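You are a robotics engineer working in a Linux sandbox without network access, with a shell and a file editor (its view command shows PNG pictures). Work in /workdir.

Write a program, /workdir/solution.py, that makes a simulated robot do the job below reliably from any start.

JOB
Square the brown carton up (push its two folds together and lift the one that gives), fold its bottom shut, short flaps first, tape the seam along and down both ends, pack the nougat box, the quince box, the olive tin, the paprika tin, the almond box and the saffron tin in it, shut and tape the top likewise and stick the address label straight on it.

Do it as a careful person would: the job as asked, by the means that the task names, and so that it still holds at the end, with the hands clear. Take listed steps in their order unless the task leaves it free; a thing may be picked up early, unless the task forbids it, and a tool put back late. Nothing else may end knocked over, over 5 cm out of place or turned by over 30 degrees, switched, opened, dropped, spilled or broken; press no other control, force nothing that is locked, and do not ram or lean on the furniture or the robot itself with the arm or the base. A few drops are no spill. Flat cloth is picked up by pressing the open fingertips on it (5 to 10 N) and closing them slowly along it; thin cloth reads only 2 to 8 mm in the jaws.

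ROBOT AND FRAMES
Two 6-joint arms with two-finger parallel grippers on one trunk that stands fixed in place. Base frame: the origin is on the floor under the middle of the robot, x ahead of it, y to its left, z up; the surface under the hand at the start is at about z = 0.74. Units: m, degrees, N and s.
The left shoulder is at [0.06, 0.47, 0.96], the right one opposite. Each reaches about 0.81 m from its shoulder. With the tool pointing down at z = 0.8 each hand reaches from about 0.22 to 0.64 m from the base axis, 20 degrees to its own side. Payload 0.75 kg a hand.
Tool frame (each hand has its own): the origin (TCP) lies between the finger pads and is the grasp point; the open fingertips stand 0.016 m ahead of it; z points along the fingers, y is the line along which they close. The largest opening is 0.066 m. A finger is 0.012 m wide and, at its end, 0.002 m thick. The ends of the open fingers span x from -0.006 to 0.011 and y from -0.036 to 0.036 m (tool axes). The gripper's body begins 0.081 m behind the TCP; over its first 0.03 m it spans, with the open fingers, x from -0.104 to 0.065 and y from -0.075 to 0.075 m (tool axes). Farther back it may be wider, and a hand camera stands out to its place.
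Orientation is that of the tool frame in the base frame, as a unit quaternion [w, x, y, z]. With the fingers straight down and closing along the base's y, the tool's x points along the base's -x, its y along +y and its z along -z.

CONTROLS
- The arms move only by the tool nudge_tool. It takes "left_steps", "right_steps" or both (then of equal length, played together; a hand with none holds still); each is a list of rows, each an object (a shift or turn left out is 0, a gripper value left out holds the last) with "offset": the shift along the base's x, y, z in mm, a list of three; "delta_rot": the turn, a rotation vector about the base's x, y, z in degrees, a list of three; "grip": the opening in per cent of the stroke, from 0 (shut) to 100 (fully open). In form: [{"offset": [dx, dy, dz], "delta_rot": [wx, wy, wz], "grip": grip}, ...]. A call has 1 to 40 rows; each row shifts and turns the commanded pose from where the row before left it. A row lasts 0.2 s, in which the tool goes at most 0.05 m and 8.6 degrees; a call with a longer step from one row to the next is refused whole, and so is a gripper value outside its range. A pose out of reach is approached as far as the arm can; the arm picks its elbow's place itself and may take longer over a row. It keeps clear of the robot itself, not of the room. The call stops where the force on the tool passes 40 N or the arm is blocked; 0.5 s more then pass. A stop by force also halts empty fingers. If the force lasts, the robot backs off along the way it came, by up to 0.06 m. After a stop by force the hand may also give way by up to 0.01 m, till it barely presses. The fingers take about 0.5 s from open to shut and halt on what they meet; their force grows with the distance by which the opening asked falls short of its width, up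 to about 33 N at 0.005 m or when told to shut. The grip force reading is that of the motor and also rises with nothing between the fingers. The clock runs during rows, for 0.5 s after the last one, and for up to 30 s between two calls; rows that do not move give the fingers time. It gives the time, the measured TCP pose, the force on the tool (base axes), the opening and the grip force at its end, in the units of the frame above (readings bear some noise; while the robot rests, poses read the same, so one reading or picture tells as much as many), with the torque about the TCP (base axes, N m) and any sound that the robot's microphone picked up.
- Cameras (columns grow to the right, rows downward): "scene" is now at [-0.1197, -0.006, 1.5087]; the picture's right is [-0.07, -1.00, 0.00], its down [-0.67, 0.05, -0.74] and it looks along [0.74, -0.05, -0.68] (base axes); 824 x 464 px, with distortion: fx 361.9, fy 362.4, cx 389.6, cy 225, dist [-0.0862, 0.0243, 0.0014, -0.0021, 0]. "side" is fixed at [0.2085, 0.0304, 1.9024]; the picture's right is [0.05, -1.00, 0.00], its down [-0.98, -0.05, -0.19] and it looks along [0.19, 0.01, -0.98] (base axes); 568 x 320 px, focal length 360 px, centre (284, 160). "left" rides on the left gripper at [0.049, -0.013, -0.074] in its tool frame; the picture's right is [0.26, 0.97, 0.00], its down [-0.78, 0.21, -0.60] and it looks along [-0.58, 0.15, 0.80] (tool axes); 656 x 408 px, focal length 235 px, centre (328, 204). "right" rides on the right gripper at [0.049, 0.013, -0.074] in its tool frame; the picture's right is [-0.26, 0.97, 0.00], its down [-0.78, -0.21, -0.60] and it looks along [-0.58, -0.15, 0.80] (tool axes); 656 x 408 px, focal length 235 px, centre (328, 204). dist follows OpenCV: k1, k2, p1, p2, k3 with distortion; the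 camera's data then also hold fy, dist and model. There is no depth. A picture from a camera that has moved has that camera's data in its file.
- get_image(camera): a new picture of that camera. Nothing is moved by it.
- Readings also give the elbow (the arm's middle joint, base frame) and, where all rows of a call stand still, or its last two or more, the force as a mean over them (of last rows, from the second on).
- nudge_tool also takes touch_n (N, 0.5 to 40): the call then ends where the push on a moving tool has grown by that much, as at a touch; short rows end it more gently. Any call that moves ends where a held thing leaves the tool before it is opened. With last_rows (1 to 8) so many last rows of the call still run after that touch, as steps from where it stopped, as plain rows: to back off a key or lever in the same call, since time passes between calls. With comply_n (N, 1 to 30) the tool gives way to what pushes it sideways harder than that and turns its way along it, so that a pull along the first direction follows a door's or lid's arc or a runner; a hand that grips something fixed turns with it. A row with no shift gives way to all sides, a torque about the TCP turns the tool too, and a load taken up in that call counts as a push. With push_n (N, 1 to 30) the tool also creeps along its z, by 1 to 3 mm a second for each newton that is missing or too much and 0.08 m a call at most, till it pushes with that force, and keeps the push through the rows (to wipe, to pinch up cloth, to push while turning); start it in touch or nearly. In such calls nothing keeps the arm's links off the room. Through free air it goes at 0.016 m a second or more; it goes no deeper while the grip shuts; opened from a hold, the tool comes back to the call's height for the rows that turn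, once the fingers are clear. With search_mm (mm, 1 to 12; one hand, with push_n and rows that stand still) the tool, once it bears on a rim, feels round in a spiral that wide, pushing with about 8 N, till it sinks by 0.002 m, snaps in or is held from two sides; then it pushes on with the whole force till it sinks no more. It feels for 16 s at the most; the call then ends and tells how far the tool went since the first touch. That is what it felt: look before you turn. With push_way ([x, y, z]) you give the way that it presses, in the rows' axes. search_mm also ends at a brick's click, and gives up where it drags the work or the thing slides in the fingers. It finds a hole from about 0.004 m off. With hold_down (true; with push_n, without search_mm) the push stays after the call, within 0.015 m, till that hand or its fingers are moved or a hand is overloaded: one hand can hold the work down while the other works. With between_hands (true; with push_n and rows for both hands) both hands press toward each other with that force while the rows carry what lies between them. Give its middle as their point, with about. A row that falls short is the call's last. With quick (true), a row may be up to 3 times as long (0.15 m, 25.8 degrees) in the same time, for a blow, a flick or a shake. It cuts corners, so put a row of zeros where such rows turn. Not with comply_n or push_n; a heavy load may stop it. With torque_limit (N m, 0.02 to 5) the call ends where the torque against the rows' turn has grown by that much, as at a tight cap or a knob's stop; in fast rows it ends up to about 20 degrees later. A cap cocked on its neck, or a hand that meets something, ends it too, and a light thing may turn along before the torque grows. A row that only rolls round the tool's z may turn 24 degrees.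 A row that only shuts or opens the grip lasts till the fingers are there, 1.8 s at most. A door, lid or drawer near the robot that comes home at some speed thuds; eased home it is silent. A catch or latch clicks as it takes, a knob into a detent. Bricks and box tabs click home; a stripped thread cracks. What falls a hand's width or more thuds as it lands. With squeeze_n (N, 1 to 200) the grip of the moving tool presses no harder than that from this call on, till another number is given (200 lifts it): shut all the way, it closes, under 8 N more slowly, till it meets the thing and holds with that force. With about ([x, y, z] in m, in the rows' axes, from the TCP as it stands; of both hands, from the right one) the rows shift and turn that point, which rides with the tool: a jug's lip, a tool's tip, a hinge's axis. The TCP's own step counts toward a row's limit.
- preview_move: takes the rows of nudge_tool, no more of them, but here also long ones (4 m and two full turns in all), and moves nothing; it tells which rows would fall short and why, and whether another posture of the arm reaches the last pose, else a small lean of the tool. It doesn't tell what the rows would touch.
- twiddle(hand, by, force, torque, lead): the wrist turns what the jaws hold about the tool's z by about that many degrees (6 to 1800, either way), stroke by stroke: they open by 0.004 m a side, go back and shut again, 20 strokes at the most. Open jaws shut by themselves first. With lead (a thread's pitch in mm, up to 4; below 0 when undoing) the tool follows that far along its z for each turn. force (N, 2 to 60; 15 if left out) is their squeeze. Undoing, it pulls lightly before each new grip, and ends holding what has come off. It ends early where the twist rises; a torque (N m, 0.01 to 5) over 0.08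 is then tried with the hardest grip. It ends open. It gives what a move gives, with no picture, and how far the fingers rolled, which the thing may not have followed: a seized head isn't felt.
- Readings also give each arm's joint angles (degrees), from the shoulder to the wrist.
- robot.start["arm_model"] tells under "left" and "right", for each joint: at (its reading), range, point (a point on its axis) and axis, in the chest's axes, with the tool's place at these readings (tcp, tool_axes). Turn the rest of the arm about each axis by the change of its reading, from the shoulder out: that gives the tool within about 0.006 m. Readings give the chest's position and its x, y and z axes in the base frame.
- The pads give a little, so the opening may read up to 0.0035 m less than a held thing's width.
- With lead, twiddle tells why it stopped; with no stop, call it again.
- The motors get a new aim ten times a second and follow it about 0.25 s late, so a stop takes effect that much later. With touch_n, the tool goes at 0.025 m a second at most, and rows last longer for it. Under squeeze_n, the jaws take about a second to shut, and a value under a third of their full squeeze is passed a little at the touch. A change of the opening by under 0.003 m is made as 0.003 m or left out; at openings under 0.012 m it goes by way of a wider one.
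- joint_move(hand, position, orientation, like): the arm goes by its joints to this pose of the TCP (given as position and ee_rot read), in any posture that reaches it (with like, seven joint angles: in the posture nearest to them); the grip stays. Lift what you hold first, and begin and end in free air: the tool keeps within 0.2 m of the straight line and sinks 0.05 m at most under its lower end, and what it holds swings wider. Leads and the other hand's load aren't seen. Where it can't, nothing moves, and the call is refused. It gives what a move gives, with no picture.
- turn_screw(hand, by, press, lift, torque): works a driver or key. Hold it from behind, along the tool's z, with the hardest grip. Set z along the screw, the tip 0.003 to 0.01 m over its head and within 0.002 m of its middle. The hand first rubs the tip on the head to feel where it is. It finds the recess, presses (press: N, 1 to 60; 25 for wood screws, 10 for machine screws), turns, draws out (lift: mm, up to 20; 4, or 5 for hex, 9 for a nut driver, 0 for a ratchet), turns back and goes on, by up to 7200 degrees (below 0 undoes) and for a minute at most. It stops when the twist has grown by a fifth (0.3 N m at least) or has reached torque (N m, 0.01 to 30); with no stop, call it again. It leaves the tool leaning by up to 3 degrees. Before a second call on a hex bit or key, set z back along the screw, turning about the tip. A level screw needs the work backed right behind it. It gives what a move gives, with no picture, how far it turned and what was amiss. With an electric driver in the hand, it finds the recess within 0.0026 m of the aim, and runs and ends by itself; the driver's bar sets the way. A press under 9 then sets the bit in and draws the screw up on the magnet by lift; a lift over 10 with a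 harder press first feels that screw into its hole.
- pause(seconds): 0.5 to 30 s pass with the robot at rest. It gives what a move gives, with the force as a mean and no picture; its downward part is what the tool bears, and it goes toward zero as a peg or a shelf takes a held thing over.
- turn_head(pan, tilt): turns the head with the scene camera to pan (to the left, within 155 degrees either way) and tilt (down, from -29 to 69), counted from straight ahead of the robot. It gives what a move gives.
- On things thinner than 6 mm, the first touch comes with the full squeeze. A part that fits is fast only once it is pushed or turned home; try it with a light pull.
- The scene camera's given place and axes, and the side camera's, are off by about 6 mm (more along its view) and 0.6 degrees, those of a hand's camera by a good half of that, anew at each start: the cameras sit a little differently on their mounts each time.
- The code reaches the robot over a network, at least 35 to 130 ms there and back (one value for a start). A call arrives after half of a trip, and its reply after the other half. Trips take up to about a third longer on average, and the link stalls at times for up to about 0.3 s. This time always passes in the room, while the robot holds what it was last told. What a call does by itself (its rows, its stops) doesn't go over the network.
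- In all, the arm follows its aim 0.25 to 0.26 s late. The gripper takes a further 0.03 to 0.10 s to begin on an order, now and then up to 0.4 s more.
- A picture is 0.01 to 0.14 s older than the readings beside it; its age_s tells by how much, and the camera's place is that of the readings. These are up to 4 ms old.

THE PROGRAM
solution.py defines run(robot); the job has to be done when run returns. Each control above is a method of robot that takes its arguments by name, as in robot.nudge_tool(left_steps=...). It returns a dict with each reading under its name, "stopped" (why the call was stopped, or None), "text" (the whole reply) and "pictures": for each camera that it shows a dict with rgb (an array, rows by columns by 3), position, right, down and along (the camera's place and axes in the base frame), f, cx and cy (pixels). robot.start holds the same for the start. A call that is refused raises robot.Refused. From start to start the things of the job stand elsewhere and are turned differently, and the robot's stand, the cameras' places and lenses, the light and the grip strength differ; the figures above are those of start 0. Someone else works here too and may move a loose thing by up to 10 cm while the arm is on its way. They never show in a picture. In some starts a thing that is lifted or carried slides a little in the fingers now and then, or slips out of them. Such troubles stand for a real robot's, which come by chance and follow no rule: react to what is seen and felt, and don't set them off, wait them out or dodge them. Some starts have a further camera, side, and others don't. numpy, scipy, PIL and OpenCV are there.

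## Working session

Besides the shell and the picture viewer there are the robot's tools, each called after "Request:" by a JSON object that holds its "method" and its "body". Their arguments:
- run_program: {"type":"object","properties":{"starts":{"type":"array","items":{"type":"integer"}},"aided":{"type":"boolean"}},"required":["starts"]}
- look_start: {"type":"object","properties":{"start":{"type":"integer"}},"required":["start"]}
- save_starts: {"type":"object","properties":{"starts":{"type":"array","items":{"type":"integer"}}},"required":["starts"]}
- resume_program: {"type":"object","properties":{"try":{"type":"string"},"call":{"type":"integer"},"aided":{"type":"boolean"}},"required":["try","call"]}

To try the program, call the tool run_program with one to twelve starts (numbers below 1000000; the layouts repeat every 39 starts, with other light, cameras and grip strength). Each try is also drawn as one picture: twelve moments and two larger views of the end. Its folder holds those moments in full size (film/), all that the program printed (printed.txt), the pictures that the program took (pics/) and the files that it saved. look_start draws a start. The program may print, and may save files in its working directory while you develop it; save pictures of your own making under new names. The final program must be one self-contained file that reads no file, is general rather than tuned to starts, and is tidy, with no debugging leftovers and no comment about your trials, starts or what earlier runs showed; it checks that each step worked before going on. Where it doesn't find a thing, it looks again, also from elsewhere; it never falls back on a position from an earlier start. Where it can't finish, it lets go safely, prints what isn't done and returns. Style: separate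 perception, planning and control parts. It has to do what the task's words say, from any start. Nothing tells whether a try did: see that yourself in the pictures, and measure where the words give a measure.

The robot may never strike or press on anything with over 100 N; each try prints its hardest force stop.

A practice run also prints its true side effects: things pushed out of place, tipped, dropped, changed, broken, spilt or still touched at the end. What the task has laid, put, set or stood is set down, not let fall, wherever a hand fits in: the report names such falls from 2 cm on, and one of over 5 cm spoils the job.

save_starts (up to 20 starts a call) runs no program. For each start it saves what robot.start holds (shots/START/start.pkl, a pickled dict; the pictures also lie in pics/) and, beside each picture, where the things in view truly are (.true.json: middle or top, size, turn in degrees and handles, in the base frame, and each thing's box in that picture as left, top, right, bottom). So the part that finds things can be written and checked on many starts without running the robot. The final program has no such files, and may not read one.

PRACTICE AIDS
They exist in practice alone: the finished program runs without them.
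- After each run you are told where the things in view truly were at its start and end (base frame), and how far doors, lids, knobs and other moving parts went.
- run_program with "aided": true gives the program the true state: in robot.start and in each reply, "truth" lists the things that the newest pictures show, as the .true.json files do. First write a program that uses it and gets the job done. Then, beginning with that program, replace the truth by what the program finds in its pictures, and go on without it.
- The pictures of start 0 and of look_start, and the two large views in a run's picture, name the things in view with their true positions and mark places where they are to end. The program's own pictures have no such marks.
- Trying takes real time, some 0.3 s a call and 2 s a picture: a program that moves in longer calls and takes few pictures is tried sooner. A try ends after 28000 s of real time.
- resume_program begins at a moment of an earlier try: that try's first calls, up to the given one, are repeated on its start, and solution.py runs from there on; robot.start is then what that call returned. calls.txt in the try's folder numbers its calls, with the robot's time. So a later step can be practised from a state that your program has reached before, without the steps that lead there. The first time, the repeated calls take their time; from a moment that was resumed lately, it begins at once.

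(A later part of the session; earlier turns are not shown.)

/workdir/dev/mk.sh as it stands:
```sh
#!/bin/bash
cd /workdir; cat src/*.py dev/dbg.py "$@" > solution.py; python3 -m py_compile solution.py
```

```bash
cd /workdir && wc -l src/*.py dev/harness.py && cat mk.sh && cat src/g_job.py
```

```text
   225 src/a_base.py
   344 src/b_vision.py
   326 src/c_things.py
    90 src/d_eyes.py
   576 src/e_plan.py
   248 src/f_ctrl.py
   593 src/g_job.py
   134 dev/harness.py
  2536 total
#!/bin/bash
# mk.sh "UNTIL=..;RESUME=('run',call);TRUTH=..;VERBOSE=.."
cd /workdir; (cat src/*.py dev/harness.py; echo "UNTIL=99;RESUME=None;TRUTH=1;VERBOSE=1"; echo "$1") > solution.py; python3 -m pyflakes solution.py 2>/dev/null | grep -v "imported but\|redefinition" ; python3 -c "compile(open('solution.py').read(),'s','exec')"


# ======================================================================================
# Control: moving about, looking, and keeping track of the things
# ======================================================================================

SURE = 0.45
MOVED = 0.015


class Slipped(Failure):
    """A thing no longer sits in the hand as it should."""


class Worker:
    """The robot with its eyes, and what it knows of the room."""

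    def __init__(self, robot):
        self.robot, self.body, self.eyes, self.room = robot, Body(robot), Eyes(robot.start), Room()
        self.arms = self.body.arms
        self.loads = dict.fromkeys(HANDS)
        self.carton = self.gun = self.label = None
        self.goods = {}

    def balls(self, hand):
        arm = self.arms[hand]
        return arm_balls(hand, arm.q + arm.zero, arm.opening, self.loads[hand])

    def gap_at(self, hand, but=(), opening=None):
        """A function that tells how much room a list of postures of this arm has."""
        other, opening = self.balls(OTHER[hand]), self.arms[hand].opening if opening is None else opening

        def gap(postures):
            balls = np.concatenate([arm_balls(hand, q, opening, self.loads[hand]) for q in postures])
            return min(self.room.gaps(balls, but).min(), 1 if OTHER[hand] in but else between(balls, other).min())
        return gap

    def go_to(self, hand, q, opening=None, **options):
        """Takes an arm round everything to this posture."""
        arm = self.arms[hand]
        gap_at = self.gap_at(hand, opening=max(arm.opening, opening or 0))
        for _ in range(3):
            way = route(hand, arm.wanted + arm.zero, q, gap_at)
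            if self.body.travel({hand: way}, grip=None if opening is None else {hand: opening}, **options):
                return
        raise Failure(f"the {hand} arm is held up on its way")

    def park(self, *hands):
        for hand in hands:
            self.go_to(hand, PARK[hand])

    def approach(self, hand, strokes, opening=None, flips=(False,), but=()):
        """Takes the hand to the start of the best of these strokes; returns which that is."""
        gap_at = self.gap_at(hand, ("carton", "table", *but), opening)
        margin, index, q = best_stroke(hand, strokes, gap_at, self.arms[hand].q, flips)
        if margin < -25:
            raise Failure(f"the {hand} hand has no room to work")
        self.go_to(hand, q, opening)
        return index

    def line_up(self, plan, see, openings, flips=None, but=()):
        """Takes the hands to where their strokes begin, and looks whether the thing is still in its place.

        plan() gives the strokes that each hand may choose from; see() tells how far the thing has moved.
        """
        for _ in range(4):
            ways = plan()
            chosen = {h: self.approach(h, strokes, openings[h], (flips or {}).get(h, (False,)), (*ways, *but))
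                      for h, strokes in ways.items()}
            if see() < MOVED:
                return {h: strokes[chosen[h]] for h, strokes in plan().items()}
        raise Failure("the thing does not stay in its place")

    def follow(self, strokes, first=0, last=None, **options):
        """Goes through some stops of each hand's stroke; False if the hands were held up."""
        stops = {h: stroke[first:last] for h, stroke in strokes.items()}
        return self.body.move({h: [pose for pose, _ in s] for h, s in stops.items()},
                              {h: [push for _, push in s] for h, s in stops.items()}, **options)

    def work(self, strokes, first=0, last=None, step=0.008, **options):
        """Likewise, in touch with something."""
        return self.follow(strokes, first, last, step=step, free=False, **options)

    def hold(self, seconds):
        self.body.take(self.robot.pause(seconds=seconds))

    def look(self, name="scene", hiding=HANDS):
        picture = self.robot.get_image(camera=name)["pictures"][name]
        read = {h: arm.q for h, arm in self.arms.items()}
        return self.eyes.view(name, picture, read, np.concatenate([self.balls(h) for h in hiding]))

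    def look_closely(self, hand, points, height=0.2, offsets=(0.05, 0.12), aside=0):
        """A picture of these points by the hand's camera."""
        postures = viewpoints(hand, self.eyes.mounts[hand], np.atleast_2d(points), (height, height + 0.05), offsets,
                              self.gap_at(hand), aside)
        if not postures:
            raise Failure(f"the {hand} camera finds no place to look from")
        self.go_to(hand, min(postures, key=lambda q: norm(q - self.arms[hand].q)), rest=1)
        return self.look(hand)

    def seek(self, name, find, view, hand, middle):
        """What find makes of the view or, if that is not sure, of what the hand sees from above."""
        thing, score = find(view)
        for height in (0.33, 0.24):
            if score < SURE:
                thing, score = max((thing, score), find(self.look_closely(hand, middle, height)), key=lambda item: item[1])
        if score < SURE / 2:
            raise Failure(f"the {name} is not to be seen")
        return thing

    def note_carton(self, carton):
        self.carton, self.room.things["carton"] = carton, carton.parts()

    def note_gun(self, gun):
        self.gun, self.room.things["gun"] = gun, whole_gun(gun)

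    def note_feeder(self, parts):
        self.label, self.room.things["feeder"] = parts[0], parts

    def note_goods(self, name, box):
        self.goods[name], self.room.things[name] = box, [box]

    def see_carton(self, flaps=None, radius=0.02):
        """Looks at the carton; returns how far it is from where it was expected."""
        expected, views = self.carton, [self.look()]
        carton, backing = find_carton(expected, views, radius, flaps)
        if backing < SURE:
            carton, backing = max((carton, backing), find_carton(expected, views, 0.13, flaps), key=lambda item: item[1])
        if backing < SURE / 2:
            raise Failure("the carton is not to be seen")
        self.note_carton(carton)
        return norm(carton.middle - expected.middle) + 0.002 * abs(carton.yaw - expected.yaw)

    def see_lying_carton(self):
        self.note_carton(find_lying_carton(self.carton, [self.look()])[0])

    def see_gun(self):
        expected = self.gun @ GUN_CENTRE
        gun, score = find_gun(self.look(), expected, 0.13)
        self.look("right")
        if norm(gun @ GUN_CENTRE - expected) < 0.025 or score < SURE:
            return 0
        self.note_gun(gun)
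        self.see_gun_closely()
        return norm(gun @ GUN_CENTRE - expected)

    def see_gun_closely(self):
        for _ in range(3):
            middle, view = self.gun @ GUN_CENTRE, self.look_closely("right", self.gun @ GUN_BALLS[:, :3], 0.22)
            gun, backing = gun_close_up(self.gun, view)
            if backing > SURE:
                return self.note_gun(gun)
            self.park("right")
            self.note_gun(self.seek("tape gun", lambda v: find_gun(v, middle, 0.2), self.look(), "right", middle))

    def see_goods(self, name):
        expected = self.goods[name]
        others = [box for other, box in self.goods.items() if other != name]
        box, score = box_close_up(expected, self.look("left"), others)
        if score < SURE:
            box, score = find_goods(name, self.look(), expected.pose.p, 0.15, expected.pose.p[2] - expected.half[2])
        self.note_goods(name, box)
        return norm(box.pose.p - expected.pose.p) + 0.0005 * abs(wrap(yaw_of(box.pose) - yaw_of(expected.pose), 180))

    def see_feeder(self):
        expected = self.label
        view = self.look_closely("right", expected.pose.p, 0.2)
        self.note_feeder(self.seek("label feeder", lambda v: find_feeder([v], expected.pose.p, 0.13), view, "right", expected.pose.p))
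        return norm(self.label.pose.p - expected.pose.p)

    def see_gun_in_hand(self, on_lid=False):
        """Notes how the gun sits in the jaws now; raises Slipped if it cannot be worked with like that."""
        arm = self.arms["right"]
        if arm.opening < 0.012:
            raise Slipped("the tape gun has left the hand")
        gun, score = find_held_gun(arm.pose @ self.grip.inverse(), self.grip.p, self.look(hiding=("left",)), self.carton.parts())
        if score > 0.4:
            gap = gun.p[2] - self.carton.top[2] - ROLLER
            self.grip = (gun - Z * min(gap, 0.004) * on_lid).inverse() @ arm.pose
        if self.grip.p[2] > GUN_GRIP.p[2] + 0.014 or self.grip.gap(GUN_GRIP)[1] > 16:
            raise Slipped("the tape gun has slid in the hand")


# ======================================================================================
# Control: the steps of the job
# ======================================================================================

def one_way(strokes):
    return {hand: [stroke] for hand, stroke in strokes.items()}


def both(opening):
    return dict.fromkeys(HANDS, opening)


class Job(Worker):
    """Each step checks its own result, and raises Failure if it cannot be had."""

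    def survey(self):
        """Finds the things, and from the flat carton the errors of cameras and joints."""
        self.room.things["unknown"] = [block((0, -1, 0), (1, 1, 0.82))]
        self.park(*HANDS)
        self.body.take(self.robot.turn_head(pan=0, tilt=52))
        view = self.look()
        for _ in range(3):
            carton, backing = find_flat_carton(view)
            if backing < SURE / 2:
                raise Failure("the flat carton is not to be seen")
            views = [view] + [v for hand in HANDS for v in self.look_around(hand, carton.middle)] + [self.look()]
            view = views[-1]
            if norm(find_flat_carton(view)[0].middle - carton.middle) < 0.004:
                break
        carton, _ = self.eyes.calibrate(carton, views)
        turned = by_its_creases(carton, views)
        self.note_carton(carton if turned is carton else self.eyes.calibrate(turned, views)[0])
        for hand in HANDS:
            self.arms[hand].zero = self.eyes.zero(hand)
        self.find_the_rest(self.look())
        del self.room.things["unknown"]
        self.see_gun_closely()
        self.gun_home, self.grip = self.gun, GUN_GRIP
        self.park(*HANDS)

    def look_around(self, hand, target):
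        postures = viewpoints(hand, self.eyes.mounts[hand], target[None], (0.26, 0.34), (0.08, 0.2), self.gap_at(hand))
        views = []
        for q in shortest_tour(self.arms[hand].q, self.eyes.telling_postures(hand, postures[::len(postures) // 60 or 1], 8)):
            self.go_to(hand, q, rest=1)
            views.append(self.look(hand))
        self.park(hand)
        return views

    def find_the_rest(self, view):
        leaflet, score = find_leaflet(view)
        if score > 0.6:
            self.room.things["leaflet"] = leaflet
        board = self.room.things["board"] = self.seek("board", find_board, view, "left", vec(0.48, 0.38, TABLE))
        middle = board[0].pose.p
        for name in GOODS:
            self.note_goods(name, self.seek(name, lambda v: find_goods(name, v, middle, 0.17, TABLE + BOARD[2]), view, "left", middle))
        middle = vec(0.43, -0.28, TABLE)
        self.note_gun(self.seek("tape gun", lambda v: find_gun(v, middle, 0.22), view, "right", middle))
        middle = vec(0.48, -0.45, TABLE)
        self.note_feeder(self.seek("label feeder", lambda v: find_feeder([v], middle, 0.18), view, "right", middle))

    def lay_ready(self):
        """Drags the flat carton to where both its folds can be pushed."""
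        for _ in range(7):
            self.note_carton(self.carton.moved((*self.carton.numbers[:2], wrap(self.carton.yaw + 90) - 90)))
            goal = squaring_place(self.room, self.carton)
            if goal is self.carton:
                return

            def next_place():
                return part_way(self.carton, goal, 50 / max(abs(goal.yaw - self.carton.yaw), 50))

            strokes = self.line_up(lambda: one_way(dragging(self.carton, next_place())), self.see_carton, both(0))
            self.follow(strokes, 1, 2)
            self.work(strokes, 2, -2)
            self.follow(strokes, -2)
            self.note_carton(next_place())
            self.see_carton(radius=0.06)

    def square_up(self):
        for _ in range(5):
            if self.carton.corner < 25:
                self.lay_ready()
                self.pop_open()
            else:
                self.take_folds()
            self.overbend(12)
            self.see_lying_carton()
            if self.carton.corner > 85:
                return
        raise Failure("the carton does not stay square")

    def pop_open(self):
        strokes = self.line_up(lambda: one_way(popping(self.carton)), self.see_carton, both(0.066))
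        self.follow(strokes, 1, 2)
        self.body.settle(*HANDS)
        self.follow(strokes, 2, 3)
        self.work(strokes, 3, 5, step=0.005)
        span = norm(self.arms["left"].pose.p - self.arms["right"].pose.p)
        for i in range(5, len(strokes["left"])):
            self.work(strokes, i, i + 1, step=0.005)
            if norm(self.arms["left"].pose.p - self.arms["right"].pose.p) < span - 0.008:
                break
        self.work(squeezing(self.carton, [(35, 0.003, 6), (45, 0.003, 5)]), turn=3)

    def take_folds(self):
        def plan():
            strokes = squeezing(self.carton, [(self.carton.corner, lead, 0) for lead in (-0.025, 0.002)])
            return {hand: [led_in(stroke, Z * 0.05)] for hand, stroke in strokes.items()}

        self.work(self.line_up(plan, self.see_carton, both(0.066)), 1)

    def overbend(self, seconds):
        """Holds the carton well past square, so that it springs back to square."""
        start = max(55, self.carton.corner)
        self.work(squeezing(self.carton, [(a, 0.002, 3) for a in np.linspace(start, 138, 9)]), step=0.012, turn=4)
        self.hold(seconds)
        back = squeezing(self.carton, [(a, 0.003, 0) for a in np.linspace(125, start + 10, 6)] + [(start, 0, 0), (start, -0.02, 0)])
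        self.work(back, step=0.012, turn=4)
        self.body.move({hand: self.arms[hand].goal + Z * 0.1 for hand in HANDS})
        self.note_carton(Carton(*(self.carton.middle - self.carton.u * 0.02 * cosd(self.carton.corner))[:2], self.carton.yaw, 90, LYING))
        self.park(*HANDS)

    def stand_up(self):
        """Stands the carton with its bottom up."""
        goal = standing_place(self.room, self.carton)
        strokes = self.line_up(lambda: {"right": standing_up(self.carton, goal)}, self.see_carton, {"right": 0.04})
        self.follow(strokes, 1, 2, step=0.015)
        self.work(strokes, 2, 3, step=0.005, grip={"right": 0}, rest=2)
        self.work(strokes, 3, -1, step=0.03)
        self.body.grip("right", 0.03)
        self.follow(strokes, -1)
        self.note_carton(goal)
        self.park("right")
        self.see_carton(radius=0.04)

    def fold_short_flaps(self):
        opening = 0.03 if self.carton.stance == ON_FLAPS else 0
        for _ in range(3):
            strokes = self.line_up(lambda: {h: [overfolding(self.carton, h, short_side(self.carton, h))] for h in HANDS},
                                   self.see_carton, both(opening))
            self.follow(strokes, 1, 2)
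            self.body.settle(*HANDS)
            self.work(strokes, 2, 9, step=0.006)
            self.body.insist(*HANDS)
            self.hold(15)
            self.work(strokes, 9, -1, step=0.01)
            self.follow(strokes, -1)
            self.note_carton(self.carton.with_flaps({FAR: 80, NEAR: 80}))
            self.park(*HANDS)
            self.see_carton({FAR: (-20, 100), NEAR: (-20, 100)})
            if min(self.carton.flaps[[FAR, NEAR]]) > 81:
                return
        raise Failure("the short flaps do not stay folded")

    def shift_to(self, goal):
        for _ in range(4):
            self.note_carton(self.carton.facing(goal.yaw))
            if norm(self.carton.middle - goal.middle) < 0.012 and abs(self.carton.yaw - goal.yaw) < 5:
                return
            strokes = self.line_up(lambda: {"left": shifting(self.carton, goal)}, self.see_carton, {"left": 0.03})
            self.follow(strokes, 1, 2)
            self.body.grip("left", 0, squeeze_n=200)
            self.work(strokes, 2, -1, step=0.015)
            self.body.grip("left", 0.03)
            self.follow(strokes, -1)
            self.note_carton(self.carton.moved(goal.numbers[:3]))
            self.park("left")
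            self.see_carton(radius=0.04)
        raise Failure("the carton does not come to its place")

    def shut_bottom(self):
        self.fold_short_flaps()
        self.shift_to(bottom_station(self.room))
        self.shut_long_flaps()

    def shut_long_flaps(self):
        """Leaves the left hand holding both down."""
        strokes = self.line_up(lambda: {h: closing(self.carton, h) for h in HANDS}, self.see_carton, both(0))
        self.follow(strokes, 1, 3)
        self.body.settle(*HANDS)
        self.work(strokes, 3)
        self.note_carton(self.carton.with_flaps(dict.fromkeys(range(4), 90)))
        left = self.arms["left"].goal
        self.follow({"left": [stop(left + flap_arc(self.carton, a) + Z * 0.02 * (a < 30)) for a in (70, 45, 20)]}, step=0.012)
        self.note_carton(self.carton.with_flaps({LEFT: 35}))
        strokes = self.line_up(lambda: {"left": [spanning(self.carton)]}, lambda: self.see_carton({LEFT: (-20, 90)}),
                               {"left": 0.066}, but=("right",))
        self.follow(strokes, 1, 2)
        self.body.settle("left")
        self.work(strokes, 2)
        self.note_carton(self.carton.with_flaps({LEFT: 90}))
        right, out = self.arms["right"].goal, -self.carton.w
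        self.follow({"right": [stop(right + Z * up + out * away) for up, away in ((0, 0), (0.05, 0.04), (0.08, 0.1))]}, step=0.015)
        self.see_carton()

    def take_gun(self):
        for _ in range(3):
            strokes = self.line_up(lambda: {"right": [fetching_gun(self.gun, GUN_GRIP)]}, self.see_gun, {"right": 0.036},
                                   {"right": (False, True)}, ("gun",))
            self.follow(strokes, 1, 2)
            self.body.settle("right")
            self.follow(strokes, 2, 3, step=0.012)
            self.body.settle("right")
            if self.body.grip("right", 0, squeeze_n=200) > 0.012:
                self.work(strokes, 3, step=0.02)
            if self.arms["right"].opening > 0.012:
                self.grip, self.loads["right"] = GUN_GRIP, GUN_LOAD
                del self.room.things["gun"]
                return
            self.body.grip("right", 0.036)
            self.follow(strokes, 0, 1)
            self.see_gun_closely()
        raise Failure("the tape gun does not stay in the hand")

    def put_gun_back(self):
        strokes = {"right": fetching_gun(self.gun_home, self.grip)[::-1]}
        self.approach("right", [strokes["right"]], flips=(False, True))
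        self.follow(strokes, 1, 2)
        self.body.settle("right")
        self.work(strokes, 2, 4, step=0.006)
        self.body.grip("right", 0.036)
        self.loads["right"] = None
        self.note_gun(self.gun_home)
        self.follow(strokes, 4)
        self.see_gun_closely()

    def roll(self, leg, lead=0, step=0.008):
        self.work({"right": taping(self.carton, self.grip, leg, lead=lead)}, step=step)

    def steer(self, leg, on_lid=False):
        """Puts the roller where this leg ends, however the gun has moved in the jaws."""
        for _ in range(3):
            self.see_gun_in_hand(on_lid)
            end = taping(self.carton, self.grip, leg)[-1:]
            if norm((end[0][0] @ self.grip.inverse()).p - (self.arms["right"].pose @ self.grip.inverse()).p) < 0.006:
                return
            self.work({"right": end})

    def press_on(self, leg, way, force=3.6):
        """Leads the roller into an end of the carton till the wrist feels it; returns how far it is led."""
        arm, lead = self.arms["right"], 0.009
        free, lever = arm.twist, cross((arm.pose @ self.grip.inverse()).p - arm.pose.p, way) @ arm.pose.R[:, 2]
        for _ in range(5):
            self.roll(leg, lead)
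            lack = force - (free - arm.twist) / lever
            if abs(lack) < 0.8:
                break
            lead += np.clip(lack / 350, -0.004, 0.006)
        return lead

    def ready_gun(self):
        """Brings the gun over the far end, with a new grip if it slides on the way."""
        for _ in range(4):
            self.take_gun()
            try:
                self.approach("right", [taping(self.carton, self.grip, *TAPING)], but=("left",))
                self.body.settle("right")
                return self.steer("over the far end")
            except Slipped:
                self.put_gun_back()
        raise Failure("the tape gun does not stay in the hand")

    def lay_tape(self):
        """One strip, without lifting the roller."""
        self.roll("behind the far end", step=0.015)
        self.steer("behind the far end")
        self.roll("up the far end", self.press_on("onto the far end", -self.carton.u))
        self.steer("up the far end", True)
        self.roll("to the left hand")
        self.pin()
        for leg in ("past the middle", "to the near edge", "round the near edge"):
            self.roll(leg)
            self.steer(leg, leg != "round the near edge")
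        self.roll("down the near end", self.press_on("onto the near end", self.carton.u))
        self.roll("off", step=0.015)

    def tape(self):
        self.ready_gun()
        self.lay_tape()
        left = self.arms["left"].goal
        self.follow({"left": [stop(left), stop(left + Z * 0.04 + self.carton.w * 0.04)]})
        self.park("left")
        self.put_gun_back()
        self.park("right")
        self.see_carton()
        c = self.carton
        self.look_closely("left", c.top + c.u * 0.109 - Z * 0.025, 0.08, (0.02, 0.05), c.u * 0.14 + c.w * 0.07)
        self.look_closely("left", c.top - c.u * 0.109 - Z * 0.025, 0.1, (0.02, 0.05), -c.u * 0.09 + c.w * 0.09)
        self.park("left")

    def pin(self):
        """The left hand makes way for the tape gun."""
        left = self.arms["left"].goal
        self.follow({"left": [stop(left), stop(left + Z * 0.015 + self.carton.w * 0.03), pinning(self.carton)[0]]})
        self.body.grip("left", 0.012)
        self.see_carton()
        self.work({"left": pinning(self.carton)}, 1)

    def turn_over(self):
        goal = top_station(self.room, self.carton)
        strokes = self.line_up(lambda: one_way(turning_over(self.carton, goal)), self.see_carton,
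                               {"left": 0.066, "right": 0}, {"left": (True,)})
        self.follow(strokes, 1, 2)
        self.body.settle(*HANDS)
        self.work(strokes, 2, 4, step=0.004)
        self.work(strokes, 4, -3, step=0.012, turn=5)
        self.follow(strokes, -3)
        self.note_carton(Carton(*goal.numbers[:3], 180 - self.carton.corner, UPRIGHT))
        self.park(*HANDS)
        self.see_carton(dict.fromkeys(range(4), (-24, 24)), 0.04)

    def splay(self):
        strokes = self.line_up(lambda: {h: [splaying(self.carton, h)] for h in HANDS}, self.see_carton, both(0.03))
        self.follow(strokes, 1, 2)
        self.body.settle(*HANDS)
        self.work(strokes, 2, 11)
        self.body.insist(*HANDS)
        self.hold(4)
        self.work(strokes, 11, -1, step=0.012)
        self.follow(strokes, -1)
        self.note_carton(self.carton.with_flaps({LEFT: -73, RIGHT: -73}))
        self.park(*HANDS)
        self.see_carton({LEFT: (-110, 20), RIGHT: (-110, 20)})

    def pack(self, name):
        width = 2 * self.goods[name].half[1]
        for _ in range(3):
            strokes = self.line_up(lambda: {"left": picking(name, self.goods[name])}, lambda: self.see_goods(name),
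                                   {"left": min(width + 0.018, 0.066)}, but=(name,))
            self.follow(strokes, 1, 2)
            self.body.settle("left")
            self.follow(strokes, 2, 3, step=0.012)
            self.body.grip("left", 0, squeeze_n=10)
            self.follow(strokes, 3, step=0.02)
            if abs(self.arms["left"].opening - width) < 0.006:
                break
        else:
            raise Failure(f"the {name} does not stay in the hand")
        half = self.goods.pop(name).half
        del self.room.things[name]
        self.loads["left"] = np.array([[*(goods_grip(name, half).inverse() @ (X * side * (half[0] - half[1]))), norm(half[1:])]
                                       for side in (-1, 1)])
        strokes = self.line_up(lambda: {"left": [stowing(name, half, self.carton)]}, self.see_carton, {"left": None})
        self.body.settle("left")
        self.follow(strokes, 1, 2, step=0.02)
        self.work(strokes, 2, 4, step=0.01)
        self.body.grip("left", width + 0.008)
        self.loads["left"] = None
        self.follow(strokes, 4, step=0.02)
        self.look("left")

    def pack_all(self):
        self.splay()
        for name in GOODS:
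            self.pack(name)
        self.park("left")

    def shut_top(self):
        self.fold_short_flaps()
        self.shut_long_flaps()

    def stick_label(self):
        self.see_feeder()
        strokes = self.line_up(lambda: {"right": peeling(self.label)}, lambda: 0, {"right": 0.03}, {"right": (False, True)}, ("feeder",))
        self.follow(strokes, 1, 2)
        self.body.settle("right")
        self.look("right")
        self.follow(strokes, 2, 3, step=0.01)
        self.body.settle("right")
        self.body.grip("right", 0, squeeze_n=200)
        self.work(strokes, 3, 4, step=0.006)
        self.follow(strokes, 4, step=0.015)
        self.look("right")
        self.look()
        side = np.sign(self.arms["right"].pose.R[2, 1])
        strokes = self.line_up(lambda: {"right": [laying(self.carton, side)]}, self.see_carton, {"right": None}, {"right": (False, True)})
        self.follow(strokes, 1, 2)
        self.body.settle("right")
        self.work(strokes, 2, 6, step=0.005)
        self.approach("left", [dabbing(self.carton, 0.02)], 0.02, but=("right",))
        self.work({"left": dabbing(self.carton, 0.02)}, 1, 4, step=0.005)
        self.body.grip("right", 0.008)
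        self.work(strokes, 6, 7, step=0.005)
        self.follow(strokes, 7)
        self.work({"left": dabbing(self.carton, 0.02)}, 4)
        for along in (-0.03, 0, 0.035):
            self.work({"left": dabbing(self.carton, along)}, 1)
        self.follow({"left": dabbing(self.carton, 0.035)}, 0, 1)
        self.park(*HANDS)
        self.look()

    def steps(self):
        return [("finding the things", self.survey), ("squaring the carton up", self.square_up),
                ("standing it bottom up", self.stand_up), ("folding the bottom shut", self.shut_bottom),
                ("taping the bottom", self.tape), ("turning the carton over", self.turn_over),
                ("packing the goods", self.pack_all), ("folding the top shut", self.shut_top),
                ("taping the top", self.tape), ("sticking the label on", self.stick_label)]


def run(robot):
    job = Job(robot)
    steps = job.steps()
    try:
        while steps:
            steps[0][1]()
            del steps[0]
    except Failure as failure:
        print(f"Stopped because {failure}. Not done: {', '.join(name for name, _ in steps)}.")
```

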